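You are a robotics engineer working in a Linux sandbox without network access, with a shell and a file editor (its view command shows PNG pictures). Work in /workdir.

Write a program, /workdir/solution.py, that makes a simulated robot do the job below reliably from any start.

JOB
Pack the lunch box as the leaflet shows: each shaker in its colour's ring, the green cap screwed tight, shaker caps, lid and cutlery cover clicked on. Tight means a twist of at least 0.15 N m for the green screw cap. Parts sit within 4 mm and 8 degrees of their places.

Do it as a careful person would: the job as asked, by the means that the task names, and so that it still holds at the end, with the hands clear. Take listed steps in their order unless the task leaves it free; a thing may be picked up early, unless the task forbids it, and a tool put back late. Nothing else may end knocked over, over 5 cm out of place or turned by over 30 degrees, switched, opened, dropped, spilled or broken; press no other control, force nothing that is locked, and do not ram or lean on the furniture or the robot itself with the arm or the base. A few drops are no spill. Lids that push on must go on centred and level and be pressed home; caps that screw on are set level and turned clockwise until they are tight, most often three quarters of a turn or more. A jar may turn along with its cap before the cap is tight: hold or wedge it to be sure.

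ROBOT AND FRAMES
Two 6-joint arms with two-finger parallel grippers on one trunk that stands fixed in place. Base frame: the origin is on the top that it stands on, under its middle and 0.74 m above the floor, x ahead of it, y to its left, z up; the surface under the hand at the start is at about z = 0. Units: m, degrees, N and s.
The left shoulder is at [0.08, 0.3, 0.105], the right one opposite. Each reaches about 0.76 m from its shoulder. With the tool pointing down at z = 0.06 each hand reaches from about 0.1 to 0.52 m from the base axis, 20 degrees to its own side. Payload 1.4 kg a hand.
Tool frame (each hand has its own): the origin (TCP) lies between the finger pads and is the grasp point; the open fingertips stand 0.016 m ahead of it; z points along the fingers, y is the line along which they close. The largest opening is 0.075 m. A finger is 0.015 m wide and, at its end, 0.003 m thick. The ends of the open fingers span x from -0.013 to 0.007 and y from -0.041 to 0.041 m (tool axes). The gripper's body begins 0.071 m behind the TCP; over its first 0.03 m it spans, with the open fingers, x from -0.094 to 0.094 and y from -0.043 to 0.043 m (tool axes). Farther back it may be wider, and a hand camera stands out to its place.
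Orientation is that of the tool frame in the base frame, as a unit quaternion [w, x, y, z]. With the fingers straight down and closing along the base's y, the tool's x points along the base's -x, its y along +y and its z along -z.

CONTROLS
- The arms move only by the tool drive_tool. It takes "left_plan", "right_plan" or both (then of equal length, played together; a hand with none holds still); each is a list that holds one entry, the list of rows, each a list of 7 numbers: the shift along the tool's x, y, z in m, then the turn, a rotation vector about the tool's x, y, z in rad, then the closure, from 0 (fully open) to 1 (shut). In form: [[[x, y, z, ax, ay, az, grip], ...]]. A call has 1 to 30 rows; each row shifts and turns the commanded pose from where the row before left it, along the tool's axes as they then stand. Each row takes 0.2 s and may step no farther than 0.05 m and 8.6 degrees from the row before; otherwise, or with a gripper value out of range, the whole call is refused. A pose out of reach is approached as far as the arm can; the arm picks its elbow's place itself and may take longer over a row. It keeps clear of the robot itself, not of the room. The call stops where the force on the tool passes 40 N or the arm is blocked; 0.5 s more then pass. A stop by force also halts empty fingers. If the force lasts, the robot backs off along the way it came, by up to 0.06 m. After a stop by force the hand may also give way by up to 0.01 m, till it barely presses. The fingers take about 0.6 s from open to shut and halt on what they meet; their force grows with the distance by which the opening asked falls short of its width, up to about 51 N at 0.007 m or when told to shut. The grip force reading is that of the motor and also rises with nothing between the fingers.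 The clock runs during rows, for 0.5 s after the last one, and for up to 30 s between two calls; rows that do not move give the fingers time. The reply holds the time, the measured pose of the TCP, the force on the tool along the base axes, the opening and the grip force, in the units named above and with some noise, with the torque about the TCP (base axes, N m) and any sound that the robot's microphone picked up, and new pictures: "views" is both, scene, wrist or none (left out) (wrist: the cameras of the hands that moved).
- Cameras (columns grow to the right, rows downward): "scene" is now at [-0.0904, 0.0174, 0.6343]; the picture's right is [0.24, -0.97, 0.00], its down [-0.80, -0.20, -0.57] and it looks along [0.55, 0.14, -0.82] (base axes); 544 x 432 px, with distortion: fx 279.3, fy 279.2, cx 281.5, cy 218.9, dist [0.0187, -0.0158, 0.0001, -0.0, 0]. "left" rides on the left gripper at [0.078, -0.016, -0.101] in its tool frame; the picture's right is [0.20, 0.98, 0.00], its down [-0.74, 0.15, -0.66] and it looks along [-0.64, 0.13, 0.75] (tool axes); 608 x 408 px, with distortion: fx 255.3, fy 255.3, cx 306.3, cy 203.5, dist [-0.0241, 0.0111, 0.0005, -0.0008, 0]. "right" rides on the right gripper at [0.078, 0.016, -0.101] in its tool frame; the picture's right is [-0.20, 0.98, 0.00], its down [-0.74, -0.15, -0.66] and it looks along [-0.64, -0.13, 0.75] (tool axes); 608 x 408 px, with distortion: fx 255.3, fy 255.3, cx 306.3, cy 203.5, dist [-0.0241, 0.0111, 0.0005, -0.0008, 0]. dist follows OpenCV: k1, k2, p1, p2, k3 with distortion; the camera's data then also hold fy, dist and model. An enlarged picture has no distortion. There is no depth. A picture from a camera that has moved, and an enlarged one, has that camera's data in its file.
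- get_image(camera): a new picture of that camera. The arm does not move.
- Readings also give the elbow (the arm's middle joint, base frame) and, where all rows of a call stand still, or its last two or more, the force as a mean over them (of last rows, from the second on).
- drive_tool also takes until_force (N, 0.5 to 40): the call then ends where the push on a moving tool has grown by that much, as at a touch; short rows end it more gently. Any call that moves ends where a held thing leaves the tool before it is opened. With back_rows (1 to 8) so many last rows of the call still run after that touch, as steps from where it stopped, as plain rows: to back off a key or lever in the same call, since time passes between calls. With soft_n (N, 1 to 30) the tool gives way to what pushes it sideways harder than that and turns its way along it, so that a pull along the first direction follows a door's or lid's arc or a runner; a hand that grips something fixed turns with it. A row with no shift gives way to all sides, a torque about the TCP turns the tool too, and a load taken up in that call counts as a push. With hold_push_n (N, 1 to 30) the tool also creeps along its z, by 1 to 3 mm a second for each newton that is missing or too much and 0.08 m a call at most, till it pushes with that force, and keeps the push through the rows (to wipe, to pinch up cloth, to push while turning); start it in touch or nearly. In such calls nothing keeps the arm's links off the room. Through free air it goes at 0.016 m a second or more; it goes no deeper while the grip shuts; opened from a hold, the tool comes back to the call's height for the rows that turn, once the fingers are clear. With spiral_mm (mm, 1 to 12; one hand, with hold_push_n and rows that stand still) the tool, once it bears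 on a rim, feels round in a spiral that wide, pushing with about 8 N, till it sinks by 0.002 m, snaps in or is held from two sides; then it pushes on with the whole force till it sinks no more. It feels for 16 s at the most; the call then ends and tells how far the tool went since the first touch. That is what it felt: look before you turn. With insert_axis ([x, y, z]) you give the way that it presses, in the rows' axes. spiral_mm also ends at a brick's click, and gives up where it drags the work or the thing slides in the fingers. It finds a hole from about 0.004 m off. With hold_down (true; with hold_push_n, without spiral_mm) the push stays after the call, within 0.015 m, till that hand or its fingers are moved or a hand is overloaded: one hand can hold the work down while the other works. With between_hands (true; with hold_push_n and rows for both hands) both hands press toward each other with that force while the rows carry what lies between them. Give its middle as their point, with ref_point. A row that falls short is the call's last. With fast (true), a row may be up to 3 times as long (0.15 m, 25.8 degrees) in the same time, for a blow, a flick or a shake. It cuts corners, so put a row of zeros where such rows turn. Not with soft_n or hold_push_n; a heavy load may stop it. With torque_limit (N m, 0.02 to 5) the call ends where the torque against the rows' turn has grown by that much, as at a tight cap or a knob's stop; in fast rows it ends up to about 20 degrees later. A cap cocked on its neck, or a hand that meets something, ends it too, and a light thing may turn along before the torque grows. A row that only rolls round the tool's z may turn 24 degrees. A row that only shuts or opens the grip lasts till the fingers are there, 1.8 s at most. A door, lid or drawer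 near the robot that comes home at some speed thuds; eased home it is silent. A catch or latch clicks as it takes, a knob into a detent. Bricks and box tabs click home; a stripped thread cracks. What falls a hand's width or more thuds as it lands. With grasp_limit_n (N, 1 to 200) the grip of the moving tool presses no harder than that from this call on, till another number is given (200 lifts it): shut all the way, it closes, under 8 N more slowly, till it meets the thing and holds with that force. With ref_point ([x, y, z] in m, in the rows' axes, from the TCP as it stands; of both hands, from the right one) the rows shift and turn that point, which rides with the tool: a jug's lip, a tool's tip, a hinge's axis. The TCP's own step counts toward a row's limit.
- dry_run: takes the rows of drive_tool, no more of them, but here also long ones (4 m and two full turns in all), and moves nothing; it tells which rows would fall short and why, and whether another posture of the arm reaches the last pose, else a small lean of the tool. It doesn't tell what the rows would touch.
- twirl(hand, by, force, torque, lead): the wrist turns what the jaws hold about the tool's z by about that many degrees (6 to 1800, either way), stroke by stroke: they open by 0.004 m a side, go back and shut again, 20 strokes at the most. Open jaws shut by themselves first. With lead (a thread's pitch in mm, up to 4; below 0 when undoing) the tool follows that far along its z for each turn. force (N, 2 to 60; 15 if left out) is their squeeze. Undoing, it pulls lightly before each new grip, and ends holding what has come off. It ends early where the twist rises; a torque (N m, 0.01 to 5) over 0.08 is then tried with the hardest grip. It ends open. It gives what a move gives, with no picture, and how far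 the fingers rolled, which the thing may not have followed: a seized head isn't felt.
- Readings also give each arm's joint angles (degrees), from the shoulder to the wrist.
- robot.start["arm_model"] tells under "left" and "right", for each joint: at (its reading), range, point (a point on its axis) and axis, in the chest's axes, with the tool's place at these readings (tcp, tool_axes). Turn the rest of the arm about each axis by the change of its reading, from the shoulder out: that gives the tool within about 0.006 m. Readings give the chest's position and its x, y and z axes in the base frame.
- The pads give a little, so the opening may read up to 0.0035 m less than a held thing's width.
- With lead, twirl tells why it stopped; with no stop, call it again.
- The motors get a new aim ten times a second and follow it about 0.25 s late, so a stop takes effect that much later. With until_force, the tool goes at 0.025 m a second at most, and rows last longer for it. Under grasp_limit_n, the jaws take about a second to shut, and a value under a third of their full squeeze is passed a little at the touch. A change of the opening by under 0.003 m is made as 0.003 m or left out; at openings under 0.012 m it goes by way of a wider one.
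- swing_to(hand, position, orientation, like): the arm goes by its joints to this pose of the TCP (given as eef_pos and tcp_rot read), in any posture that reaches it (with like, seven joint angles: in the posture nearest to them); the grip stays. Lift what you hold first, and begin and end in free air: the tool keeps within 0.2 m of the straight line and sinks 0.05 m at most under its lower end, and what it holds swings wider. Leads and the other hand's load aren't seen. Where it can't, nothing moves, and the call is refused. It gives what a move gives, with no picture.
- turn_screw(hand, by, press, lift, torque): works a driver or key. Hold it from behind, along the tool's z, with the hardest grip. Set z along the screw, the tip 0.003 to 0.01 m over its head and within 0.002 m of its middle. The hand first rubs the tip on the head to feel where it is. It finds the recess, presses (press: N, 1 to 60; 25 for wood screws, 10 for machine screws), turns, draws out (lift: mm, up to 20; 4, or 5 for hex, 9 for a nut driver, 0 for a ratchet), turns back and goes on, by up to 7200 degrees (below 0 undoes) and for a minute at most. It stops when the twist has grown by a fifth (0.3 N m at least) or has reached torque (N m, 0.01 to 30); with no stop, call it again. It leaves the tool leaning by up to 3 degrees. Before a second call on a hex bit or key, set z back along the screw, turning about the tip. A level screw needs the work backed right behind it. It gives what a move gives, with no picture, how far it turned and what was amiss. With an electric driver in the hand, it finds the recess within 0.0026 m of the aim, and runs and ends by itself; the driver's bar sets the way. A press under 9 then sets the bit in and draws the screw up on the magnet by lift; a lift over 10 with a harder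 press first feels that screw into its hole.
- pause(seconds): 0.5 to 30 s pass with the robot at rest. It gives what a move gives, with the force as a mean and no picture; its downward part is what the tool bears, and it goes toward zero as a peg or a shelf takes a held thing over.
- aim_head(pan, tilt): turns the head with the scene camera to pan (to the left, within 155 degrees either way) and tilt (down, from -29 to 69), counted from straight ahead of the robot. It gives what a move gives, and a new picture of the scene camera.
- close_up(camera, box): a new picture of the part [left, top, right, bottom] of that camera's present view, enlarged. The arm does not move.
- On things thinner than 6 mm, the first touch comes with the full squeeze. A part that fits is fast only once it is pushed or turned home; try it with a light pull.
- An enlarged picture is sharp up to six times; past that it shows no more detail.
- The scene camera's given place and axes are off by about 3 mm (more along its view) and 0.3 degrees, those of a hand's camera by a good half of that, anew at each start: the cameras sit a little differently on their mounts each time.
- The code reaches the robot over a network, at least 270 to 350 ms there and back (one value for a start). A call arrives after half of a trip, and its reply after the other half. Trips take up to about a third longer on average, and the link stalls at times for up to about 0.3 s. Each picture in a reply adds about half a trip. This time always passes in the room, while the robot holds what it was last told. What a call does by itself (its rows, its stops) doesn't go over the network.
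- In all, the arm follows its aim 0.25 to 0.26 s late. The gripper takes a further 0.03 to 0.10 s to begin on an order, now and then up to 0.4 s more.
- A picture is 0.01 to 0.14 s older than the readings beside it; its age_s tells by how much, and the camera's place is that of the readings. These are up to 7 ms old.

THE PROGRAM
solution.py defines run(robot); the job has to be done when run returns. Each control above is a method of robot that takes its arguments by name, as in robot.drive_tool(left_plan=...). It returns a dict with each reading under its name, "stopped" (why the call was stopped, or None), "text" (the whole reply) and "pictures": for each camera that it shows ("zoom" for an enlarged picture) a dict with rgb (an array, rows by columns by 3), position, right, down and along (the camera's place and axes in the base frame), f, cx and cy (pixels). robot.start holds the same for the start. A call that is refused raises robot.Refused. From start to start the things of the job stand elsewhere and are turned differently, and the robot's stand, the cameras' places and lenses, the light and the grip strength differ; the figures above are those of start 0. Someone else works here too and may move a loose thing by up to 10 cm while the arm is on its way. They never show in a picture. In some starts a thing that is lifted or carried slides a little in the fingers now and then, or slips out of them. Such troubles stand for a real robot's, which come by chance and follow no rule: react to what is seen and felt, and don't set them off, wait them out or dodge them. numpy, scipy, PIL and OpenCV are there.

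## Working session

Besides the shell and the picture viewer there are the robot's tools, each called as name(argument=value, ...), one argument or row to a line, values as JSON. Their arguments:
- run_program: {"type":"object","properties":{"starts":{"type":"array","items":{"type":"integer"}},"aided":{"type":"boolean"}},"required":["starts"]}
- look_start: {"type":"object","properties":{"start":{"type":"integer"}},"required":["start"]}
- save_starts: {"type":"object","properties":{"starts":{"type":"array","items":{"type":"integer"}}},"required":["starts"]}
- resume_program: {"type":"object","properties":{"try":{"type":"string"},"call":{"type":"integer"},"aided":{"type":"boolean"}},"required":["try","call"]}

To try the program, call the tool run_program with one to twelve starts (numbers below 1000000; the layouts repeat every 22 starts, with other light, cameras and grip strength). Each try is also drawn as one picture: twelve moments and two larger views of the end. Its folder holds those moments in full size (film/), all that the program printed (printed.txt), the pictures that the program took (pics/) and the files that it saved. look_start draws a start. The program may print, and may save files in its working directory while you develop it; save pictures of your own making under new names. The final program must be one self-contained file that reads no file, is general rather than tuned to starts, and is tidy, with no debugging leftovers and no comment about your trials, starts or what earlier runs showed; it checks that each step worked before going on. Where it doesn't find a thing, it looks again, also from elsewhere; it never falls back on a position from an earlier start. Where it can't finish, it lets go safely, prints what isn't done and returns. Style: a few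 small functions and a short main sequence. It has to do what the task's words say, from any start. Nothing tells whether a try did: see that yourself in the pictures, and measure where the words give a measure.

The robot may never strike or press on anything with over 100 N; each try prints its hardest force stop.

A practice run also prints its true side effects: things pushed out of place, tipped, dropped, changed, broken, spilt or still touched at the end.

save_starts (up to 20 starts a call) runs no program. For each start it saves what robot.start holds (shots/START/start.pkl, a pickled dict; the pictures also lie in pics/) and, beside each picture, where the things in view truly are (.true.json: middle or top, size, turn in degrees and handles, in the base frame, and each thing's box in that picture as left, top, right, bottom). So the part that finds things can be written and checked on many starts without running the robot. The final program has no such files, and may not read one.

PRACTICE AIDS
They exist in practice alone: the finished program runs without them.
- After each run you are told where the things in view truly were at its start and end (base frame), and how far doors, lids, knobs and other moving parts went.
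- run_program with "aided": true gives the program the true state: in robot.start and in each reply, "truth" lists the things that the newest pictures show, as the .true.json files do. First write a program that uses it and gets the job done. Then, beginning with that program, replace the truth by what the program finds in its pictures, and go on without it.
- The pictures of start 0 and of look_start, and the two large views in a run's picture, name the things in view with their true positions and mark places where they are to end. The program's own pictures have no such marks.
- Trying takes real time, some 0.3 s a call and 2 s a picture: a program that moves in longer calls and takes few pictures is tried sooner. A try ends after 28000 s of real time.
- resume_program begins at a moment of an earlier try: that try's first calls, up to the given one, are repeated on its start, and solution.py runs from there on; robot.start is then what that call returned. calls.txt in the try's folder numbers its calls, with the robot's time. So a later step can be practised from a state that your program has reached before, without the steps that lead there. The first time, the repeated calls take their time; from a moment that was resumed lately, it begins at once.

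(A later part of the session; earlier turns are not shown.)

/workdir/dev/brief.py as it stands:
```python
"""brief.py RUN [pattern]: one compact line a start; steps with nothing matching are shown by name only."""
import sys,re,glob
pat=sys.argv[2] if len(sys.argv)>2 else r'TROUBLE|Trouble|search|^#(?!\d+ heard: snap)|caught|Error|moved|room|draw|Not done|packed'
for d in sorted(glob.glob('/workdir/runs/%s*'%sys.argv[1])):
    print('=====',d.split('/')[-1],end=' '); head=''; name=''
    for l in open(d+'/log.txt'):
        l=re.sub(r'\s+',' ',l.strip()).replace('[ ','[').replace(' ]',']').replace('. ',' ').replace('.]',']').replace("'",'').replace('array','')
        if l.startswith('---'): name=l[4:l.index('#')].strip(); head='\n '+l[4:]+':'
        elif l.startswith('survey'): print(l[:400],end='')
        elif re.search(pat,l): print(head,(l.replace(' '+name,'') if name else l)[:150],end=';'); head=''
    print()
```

run_program(
  starts=[82,66,94,95,96,97,100,102,105,106],
  aided=true,
)

```text
start 82: the program ran to its end; ended at 1849 s after 849 calls; force stops 0; side effects: none; picture: runs/031_start82/film.png
truly, at the start (base frame, m): lunch box middle [0.201, 0.517, 0.021], turned -90.0 degrees; long divider middle [0.369, 0.505, 0.024], turned -90.0 degrees; short divider middle [0.325, 0.505, 0.024], turned -90.0 degrees; ice pack middle [0.205, 0.255, 0.018], turned 4.0 degrees; frittata square middle [0.423, 0.111, 0.015], turned 38.0 degrees; frittata square middle [0.204, 0.17, 0.015], turned 155.0 degrees; orange tomato middle [0.309, 0.356, 0.012], turned 144.0 degrees; orange tomato middle [0.472, 0.286, 0.012], turned 107.0 degrees; orange tomato middle [0.288, 0.209, 0.018], turned 68.0 degrees; salt shaker middle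 [-0.044, 0.152, 0.022], turned -130.0 degrees; pepper shaker middle [0.013, 0.45, 0.022], turned 163.0 degrees; travel fork middle [0.268, 0.735, 0.016], turned -105.0 degrees; travel spoon middle [0.319, 0.722, 0.016], turned -105.0 degrees; green screw cap middle [-0.039, 0.259, 0.008], turned -74.0 degrees; white shaker cap middle [-0.045, 0.422, 0.006], turned 89.0 degrees; black shaker cap middle [0.115, 0.161, 0.006], turned -20.0 degrees
truly, at the end (base frame, m): lunch box middle [0.196, 0.515, 0.021], turned -92.0 degrees; travel fork middle [0.183, 0.516, 0.063], turned -92.0 degrees; travel spoon middle [0.209, 0.514, 0.063], turned -92.0 degrees; lunch box lid middle [0.196, 0.515, 0.054], turned 88.0 degrees; cutlery cover middle [0.196, 0.515, 0.077], turned 88.0 degrees; divider holder middle [0.346, 0.505, 0.009], turned -90.0 degrees; cutlery rest middle [0.294, 0.731, 0.006], turned -105.0 degrees; serving platter middle [0.265, -0.34, 0.008], turned -90.0 degrees
calls 849 t 1848.4 cpu 92 MB 328

start 66: the program ran to its end; ended at 2577 s after 1099 calls; force stops 0; side effects: none; picture: runs/031_start66/film.png
truly, at the start (base frame, m): lunch box middle [0.305, 0.249, 0.021], turned -97.0 degrees; long divider middle [0.486, 0.246, 0.024], turned -85.0 degrees; short divider middle [0.442, 0.242, 0.024], turned -85.0 degrees; ice pack middle [0.428, -0.124, 0.018], turned -92.0 degrees; frittata square middle [0.173, 0.139, 0.015], turned 85.0 degrees; frittata square middle [0.542, -0.154, 0.015], turned -13.0 degrees; orange tomato middle [0.558, -0.073, 0.012], turned -99.0 degrees; orange tomato middle [0.595, -0.019, 0.012], turned -143.0 degrees; orange tomato middle [0.414, 0.068, 0.018], turned 116.0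 degrees; dressing pot middle [0.128, -0.135, 0.022], turned -170.0 degrees; salt shaker middle [0.121, 0.18, 0.022], turned -119.0 degrees; pepper shaker middle [0.278, 0.008, 0.022], turned 177.0 degrees; travel fork middle [0.421, 0.471, 0.016], turned -118.0 degrees; travel spoon middle [0.468, 0.446, 0.016], turned -118.0 degrees; green screw cap middle [0.248, -0.052, 0.008], turned 171.0 degrees; white shaker cap middle [0.099, 0.098, 0.006], turned -153.0 degrees
truly, at the end (base frame, m): lunch box middle [0.305, 0.259, 0.021], turned -97.0 degrees; travel fork middle [0.292, 0.261, 0.063], turned -96.0 degrees; travel spoon middle [0.319, 0.258, 0.063], turned -97.0 degrees; lunch box lid middle [0.305, 0.259, 0.054], turned 83.0 degrees; cutlery cover middle [0.511, 0.599, 0.011], turned -82.0 degrees; frittata wedge middle [0.272, -0.38, 0.025], turned 0.0 degrees; frittata wedge middle [0.272, -0.3, 0.025], turned 0.0 degrees; frittata wedge middle [0.404, -0.38, 0.025], turned 180.0 degrees
calls 1099 t 2577.3 cpu 112 MB 303

start 94: the program ran to its end; ended at 1832 s after 825 calls; force stops 0; side effects: none; picture: runs/031_start94/film.png
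truly, at the start (base frame, m): lunch box middle [0.251, 0.362, 0.021], turned 132.0 degrees; long divider middle [0.483, 0.363, 0.024], turned -84.0 degrees; short divider middle [0.439, 0.358, 0.024], turned -84.0 degrees; ice pack middle [0.172, 0.15, 0.018], turned -169.0 degrees; frittata square middle [0.381, 0.096, 0.021], turned -40.0 degrees; frittata square middle [0.463, -0.032, 0.015], turned 157.0 degrees; orange tomato middle [0.469, 0.131, 0.018], turned 25.0 degrees; orange tomato middle [0.644, 0.079, 0.012], turned -162.0 degrees; orange tomato middle [0.425, 0.237, 0.012], turned -26.0 degrees; dressing pot middle [0.285, -0.048, 0.022], turned 94.0 degrees; salt shaker middle [0.063, 0.064, 0.022], turned 171.0 degrees; pepper shaker middle [0.124, -0.032, 0.022], turned -144.0 degrees; travel fork middle [0.416, 0.583, 0.016], turned -87.0 degrees; travel spoon middle [0.469, 0.586, 0.016], turned -87.0 degrees; green screw cap middle [0.332, 0.19, 0.008], turned -88.0 degrees; white shaker cap middle [0.275, 0.078, 0.006], turned -115.0 degrees
truly, at the end (base frame, m): lunch box middle [0.267, 0.367, 0.021], turned 113.0 degrees; travel fork middle [0.278, 0.371, 0.063], turned 113.0 degrees; travel spoon middle [0.254, 0.359, 0.063], turned 113.0 degrees; lunch box lid middle [0.267, 0.367, 0.054], turned 114.0 degrees; cutlery cover middle [0.267, 0.367, 0.077], turned -66.0 degrees; tomato dish middle [0.24, -0.765, 0.005], turned -90.0 degrees; serving platter middle [0.365, -0.49, 0.008], turned -90.0 degrees; cutlery rest middle [0.431, 0.576, 0.006], turned -81.0 degrees
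calls 825 t 1832.3 cpu 85 MB 298

start 95: the program ran to its end; ended at 1690 s after 757 calls; force stops 0; side effects: none; picture: runs/031_start95/film.png
truly, at the start (base frame, m): lunch box middle [0.3, 0.132, 0.021], turned -91.0 degrees; long divider middle [0.487, 0.163, 0.024], turned -77.0 degrees; short divider middle [0.444, 0.153, 0.024], turned -77.0 degrees; ice pack middle [0.315, -0.055, 0.018], turned -90.0 degrees; frittata square middle [0.431, -0.011, 0.019], turned 37.0 degrees; frittata square middle [0.25, -0.063, 0.015], turned -98.0 degrees; orange tomato middle [0.576, -0.112, 0.012], turned -27.0 degrees; orange tomato middle [0.508, -0.128, 0.018], turned -76.0 degrees; orange tomato middle [0.362, -0.218, 0.012], turned -68.0 degrees; dressing pot middle [0.136, 0.048, 0.022], turned -99.0 degrees; salt shaker middle [0.252, -0.143, 0.022], turned 76.0 degrees; pepper shaker middle [0.542, -0.226, 0.022], turned -44.0 degrees; travel fork middle [0.428, 0.376, 0.016], turned -69.0 degrees; travel spoon middle [0.478, 0.395, 0.016], turned -69.0 degrees; green screw cap middle [0.148, 0.175, 0.008], turned -144.0 degrees; white shaker cap middle [0.114, -0.156, 0.006], turned -32.0 degrees
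truly, at the end (base frame, m): lunch box middle [0.295, 0.132, 0.021], turned -91.0 degrees; travel fork middle [0.282, 0.132, 0.063], turned -91.0 degrees; travel spoon middle [0.308, 0.132, 0.063], turned -91.0 degrees; lunch box lid middle [0.295, 0.132, 0.054], turned 89.0 degrees; cutlery cover middle [0.295, 0.132, 0.077], turned 89.0 degrees; frittata wedge middle [0.272, -0.48, 0.025], turned 0.0 degrees; frittata wedge middle [0.272, -0.4, 0.025], turned 0.0 degrees; frittata wedge middle [0.404, -0.48, 0.025], turned 180.0 degrees; serving platter middle [0.365, -0.69, 0.008], turned -90.0 degrees; frittata board middle [0.338, -0.4, 0.006], turned -90.0 degrees; frittata wedge middle [0.272, -0.32, 0.025], turned 0.0 degrees; pepper tin middle [0.16, 0.845, 0.009], turned 4.0 degrees; frittata wedge middle [0.404, -0.4, 0.025], turned 180.0 degrees
calls 757 t 1689.5 cpu 84 MB 271

start 96: the program ran to its end; ended at 1733 s after 792 calls; force stops 0; side effects: none; picture: runs/031_start96/film.png
truly, at the start (base frame, m): lunch box middle [0.312, 0.055, 0.021], turned -90.0 degrees; long divider middle [0.486, 0.061, 0.024], turned -88.0 degrees; short divider middle [0.442, 0.06, 0.024], turned -88.0 degrees; ice pack middle [0.592, -0.343, 0.018], turned -111.0 degrees; frittata square middle [0.387, -0.344, 0.015], turned 108.0 degrees; frittata square middle [0.273, -0.116, 0.015], turned 112.0 degrees; orange tomato middle [0.484, -0.314, 0.012], turned -17.0 degrees; orange tomato middle [0.326, -0.242, 0.012], turned 84.0 degrees; orange tomato middle [0.224, -0.197, 0.012], turned 118.0 degrees; dressing pot middle [0.175, 0.123, 0.022], turned -97.0 degrees; salt shaker middle [0.186, -0.111, 0.022], turned 106.0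 degrees; pepper shaker middle [0.249, -0.264, 0.022], turned -56.0 degrees; travel fork middle [0.43, 0.309, 0.016], turned -99.0 degrees; travel spoon middle [0.482, 0.301, 0.016], turned -99.0 degrees; green screw cap middle [0.255, -0.335, 0.008], turned 165.0 degrees; white shaker cap middle [0.175, -0.171, 0.006], turned 20.0 degrees
truly, at the end (base frame, m): lunch box middle [0.31, 0.056, 0.021], turned -90.0 degrees; travel fork middle [0.297, 0.056, 0.063], turned -90.0 degrees; travel spoon middle [0.324, 0.055, 0.063], turned -91.0 degrees; lunch box lid middle [0.31, 0.056, 0.054], turned -90.0 degrees; cutlery cover middle [0.31, 0.056, 0.077], turned 90.0 degrees; pepper tin middle [0.16, 0.745, 0.009], turned 4.0 degrees; frittata wedge middle [0.272, -0.42, 0.025], turned 0.0 degrees; frittata board middle [0.338, -0.5, 0.006], turned -90.0 degrees; frittata wedge middle [0.404, -0.58, 0.025], turned 180.0 degrees; frittata wedge middle [0.404, -0.5, 0.025], turned 180.0 degrees; frittata wedge middle [0.404, -0.42, 0.025], turned 180.0 degrees
calls 792 t 1732.9 cpu 86 MB 296

start 97: the program ran to its end; ended at 2122 s after 917 calls; force stops 0; side effects: none; picture: runs/031_start97/film.png
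truly, at the start (base frame, m): lunch box middle [0.302, 0.268, 0.021], turned -90.0 degrees; long divider middle [0.459, 0.253, 0.024], turned -94.0 degrees; short divider middle [0.415, 0.256, 0.024], turned -94.0 degrees; ice pack middle [0.126, -0.133, 0.018], turned 95.0 degrees; frittata square middle [0.306, -0.04, 0.015], turned 69.0 degrees; frittata square middle [0.389, -0.046, 0.021], turned -124.0 degrees; orange tomato middle [0.475, 0.117, 0.012], turned 4.0 degrees; orange tomato middle [0.244, 0.095, 0.012], turned 142.0 degrees; orange tomato middle [0.278, -0.147, 0.012], turned -122.0 degrees; dressing pot middle [0.149, 0.156, 0.022], turned -137.0 degrees; salt shaker middle [0.092, 0.092, 0.022], turned -87.0 degrees; pepper shaker middle [0.619, 0.02, 0.022], turned -162.0 degrees; travel fork middle [0.401, 0.498, 0.016], turned -68.0 degrees; travel spoon middle [0.45, 0.517, 0.016], turned -68.0 degrees; green screw cap middle [0.326, 0.059, 0.008], turned 21.0 degrees; white shaker cap middle [0.1, -0.023, 0.006], turned -53.0 degrees
truly, at the end (base frame, m): lunch box middle [0.298, 0.266, 0.021], turned -90.0 degrees; travel fork middle [0.284, 0.265, 0.063], turned -90.0 degrees; travel spoon middle [0.31, 0.267, 0.063], turned -90.0 degrees; lunch box lid middle [0.298, 0.266, 0.054], turned 90.0 degrees; cutlery cover middle [0.298, 0.266, 0.077], turned 90.0 degrees; frittata wedge middle [0.272, -0.38, 0.025], turned 0.0 degrees; serving platter middle [0.365, -0.59, 0.008], turned -90.0 degrees; frittata wedge middle [0.272, -0.3, 0.025], turned 0.0 degrees; frittata wedge middle [0.404, -0.38, 0.025], turned 180.0 degrees
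truly, parts that move: green gift box right inner wall turns from 90 (shut) to 0 (open) degrees: 0 at the start, 0 to 0 on the way, 0 at the end
calls 917 t 2121.7 cpu 97 MB 271

start 100: the program ran to its end; ended at 1825 s after 861 calls; force stops 0; side effects: none; picture: runs/031_start100/film.png
truly, at the start (base frame, m): lunch box middle [0.242, 0.378, 0.021], turned -9.0 degrees; long divider middle [0.485, 0.383, 0.024], turned -99.0 degrees; short divider middle [0.442, 0.39, 0.024], turned -99.0 degrees; ice pack middle [0.217, -0.005, 0.018], turned -33.0 degrees; frittata square middle [0.221, 0.226, 0.015], turned -58.0 degrees; frittata square middle [0.356, 0.072, 0.019], turned -67.0 degrees; orange tomato middle [0.364, -0.004, 0.012], turned -135.0 degrees; orange tomato middle [0.612, 0.098, 0.012], turned 14.0 degrees; orange tomato middle [0.493, 0.15, 0.018], turned 133.0 degrees; dressing pot middle [0.364, 0.237, 0.022], turned 143.0 degrees; salt shaker middle [0.158, 0.138, 0.022], turned 127.0 degrees; pepper shaker middle [0.278, 0.117, 0.022], turned -14.0 degrees; travel fork middle [0.438, 0.587, 0.016], turned -73.0 degrees; travel spoon middle [0.489, 0.602, 0.016], turned -73.0 degrees; green screw cap middle [0.521, -0.003, 0.008], turned -158.0 degrees; white shaker cap middle [0.432, 0.273, 0.006], turned -43.0 degrees
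truly, at the end (base frame, m): lunch box middle [0.301, 0.407, 0.021], turned -10.0 degrees; travel fork middle [0.298, 0.395, 0.063], turned -10.0 degrees; travel spoon middle [0.303, 0.42, 0.063], turned -10.0 degrees; lunch box lid middle [0.301, 0.407, 0.054], turned -10.0 degrees; cutlery cover middle [0.301, 0.407, 0.077], turned -10.0 degrees; tomato dish middle [0.24, -0.765, 0.005], turned -90.0 degrees; frittata wedge middle [0.272, -0.28, 0.025], turned 0.0 degrees
calls 861 t 1824.8 cpu 90 MB 307

start 102: the program ran to its end; ended at 1682 s after 772 calls; force stops 0; side effects: none; picture: runs/031_start102/film.png
truly, at the start (base frame, m): lunch box middle [0.251, 0.389, 0.021], turned -170.0 degrees; long divider middle [0.476, 0.361, 0.024], turned -92.0 degrees; short divider middle [0.432, 0.363, 0.024], turned -92.0 degrees; ice pack middle [0.244, 0.103, 0.018], turned -14.0 degrees; frittata square middle [0.161, 0.193, 0.015], turned -117.0 degrees; frittata square middle [0.422, 0.028, 0.019], turned 175.0 degrees; orange tomato middle [0.584, 0.02, 0.012], turned 90.0 degrees; orange tomato middle [0.291, -0.035, 0.012], turned 178.0 degrees; orange tomato middle [0.442, 0.134, 0.012], turned 8.0 degrees; dressing pot middle [0.075, 0.143, 0.022], turned -81.0 degrees; salt shaker middle [0.251, 0.027, 0.022], turned 155.0 degrees; pepper shaker middle [0.501, -0.02, 0.022], turned 151.0 degrees; travel fork middle [0.395, 0.579, 0.016], turned -98.0 degrees; travel spoon middle [0.448, 0.572, 0.016], turned -98.0 degrees; green screw cap middle [0.343, 0.241, 0.008], turned 146.0 degrees; white shaker cap middle [0.255, 0.206, 0.006], turned -10.0 degrees
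truly, at the end (base frame, m): lunch box middle [0.268, 0.417, 0.021], turned 139.0 degrees; travel fork middle [0.276, 0.425, 0.063], turned 140.0 degrees; travel spoon middle [0.259, 0.405, 0.063], turned 140.0 degrees; lunch box lid middle [0.268, 0.417, 0.054], turned 140.0 degrees; cutlery cover middle [0.268, 0.417, 0.077], turned 140.0 degrees; tomato dish middle [0.24, -0.765, 0.005], turned -90.0 degrees; cutlery rest middle [0.422, 0.578, 0.006], turned -98.0 degrees
calls 772 t 1681.7 cpu 84 MB 271

start 105: the program ran to its end; ended at 1746 s after 816 calls; force stops 0; side effects: none; picture: runs/031_start105/film.png
truly, at the start (base frame, m): lunch box middle [0.301, 0.306, 0.021], turned -88.0 degrees; long divider middle [0.479, 0.322, 0.024], turned -102.0 degrees; short divider middle [0.436, 0.331, 0.024], turned -102.0 degrees; ice pack middle [0.136, 0.162, 0.018], turned 180.0 degrees; frittata square middle [0.431, 0.159, 0.019], turned 36.0 degrees; frittata square middle [0.567, 0.01, 0.015], turned 27.0 degrees; orange tomato middle [0.454, 0.053, 0.012], turned -82.0 degrees; orange tomato middle [0.414, -0.036, 0.012], turned 23.0 degrees; orange tomato middle [0.298, -0.058, 0.012], turned -88.0 degrees; dressing pot middle [0.281, 0.114, 0.022], turned -131.0 degrees; salt shaker middle [0.133, -0.076, 0.022], turned -55.0 degrees; pepper shaker middle [0.27, 0.009, 0.022], turned -27.0 degrees; travel fork middle [0.427, 0.54, 0.016], turned -92.0 degrees; travel spoon middle [0.479, 0.538, 0.016], turned -92.0 degrees; white shaker cap middle [0.63, 0.024, 0.006], turned -155.0 degrees; black shaker cap middle [0.202, 0.014, 0.006], turned 26.0 degrees
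truly, at the end (base frame, m): lunch box middle [0.299, 0.308, 0.021], turned -88.0 degrees; travel fork middle [0.285, 0.309, 0.063], turned -88.0 degrees; travel spoon middle [0.312, 0.31, 0.063], turned -88.0 degrees; lunch box lid middle [0.299, 0.308, 0.054], turned -88.0 degrees; cutlery cover middle [0.299, 0.308, 0.077], turned -88.0 degrees; serving platter middle [0.365, -0.54, 0.008], turned -90.0 degrees; frittata wedge middle [0.272, -0.33, 0.025], turned 0.0 degrees; tomato dish middle [0.24, -0.815, 0.005], turned -90.0 degrees
truly, parts that move: green gift box right inner wall turns from 90 (shut) to 0 (open) degrees: 0 at the start, 0 to 0 on the way, 0 at the end
calls 816 t 1745.8 cpu 86 MB 296

start 106: the program ran to its end; ended at 1860 s after 852 calls; force stops 0; side effects: none; picture: runs/031_start106/film.png
truly, at the start (base frame, m): lunch box middle [0.295, 0.193, 0.021], turned -92.0 degrees; long divider middle [0.489, 0.166, 0.024], turned -82.0 degrees; short divider middle [0.446, 0.16, 0.024], turned -82.0 degrees; ice pack middle [0.069, 0.138, 0.018], turned 163.0 degrees; frittata square middle [0.462, -0.159, 0.021], turned -57.0 degrees; frittata square middle [0.396, 0.026, 0.015], turned -103.0 degrees; orange tomato middle [0.074, -0.066, 0.012], turned 169.0 degrees; orange tomato middle [0.339, -0.24, 0.012], turned -149.0 degrees; orange tomato middle [0.392, -0.168, 0.018], turned -160.0 degrees; dressing pot middle [0.294, -0.132, 0.022], turned -131.0 degrees; salt shaker middle [0.178, -0.065, 0.022], turned -109.0 degrees; pepper shaker middle [0.098, -0.129, 0.022], turned -171.0 degrees; travel fork middle [0.415, 0.422, 0.016], turned -95.0 degrees; travel spoon middle [0.468, 0.418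, 0.016], turned -95.0 degrees; green screw cap middle [0.182, -0.207, 0.008], turned -3.0 degrees; white shaker cap middle [0.464, -0.25, 0.006], turned -19.0 degrees
truly, at the end (base frame, m): lunch box middle [0.287, 0.199, 0.021], turned -92.0 degrees; travel fork middle [0.273, 0.2, 0.063], turned -92.0 degrees; travel spoon middle [0.3, 0.199, 0.063], turned -92.0 degrees; lunch box lid middle [0.287, 0.199, 0.054], turned -92.0 degrees; cutlery cover middle [0.287, 0.199, 0.077], turned -92.0 degrees; frittata wedge middle [0.272, -0.48, 0.025], turned 0.0 degrees; frittata wedge middle [0.272, -0.4, 0.025], turned 0.0 degrees; frittata wedge middle [0.404, -0.48, 0.025], turned 180.0 degrees; frittata board middle [0.338, -0.4, 0.006], turned -90.0 degrees; frittata wedge middle [0.272, -0.32, 0.025], turned 0.0 degrees; serving platter middle [0.365, -0.69, 0.008], turned -90.0 degrees; pepper tin middle [0.16, 0.845, 0.009], turned 4.0 degrees; frittata wedge middle [0.404, -0.4, 0.025], turned 180.0 degrees
calls 852 t 1859.5 cpu 94 MB 299
```

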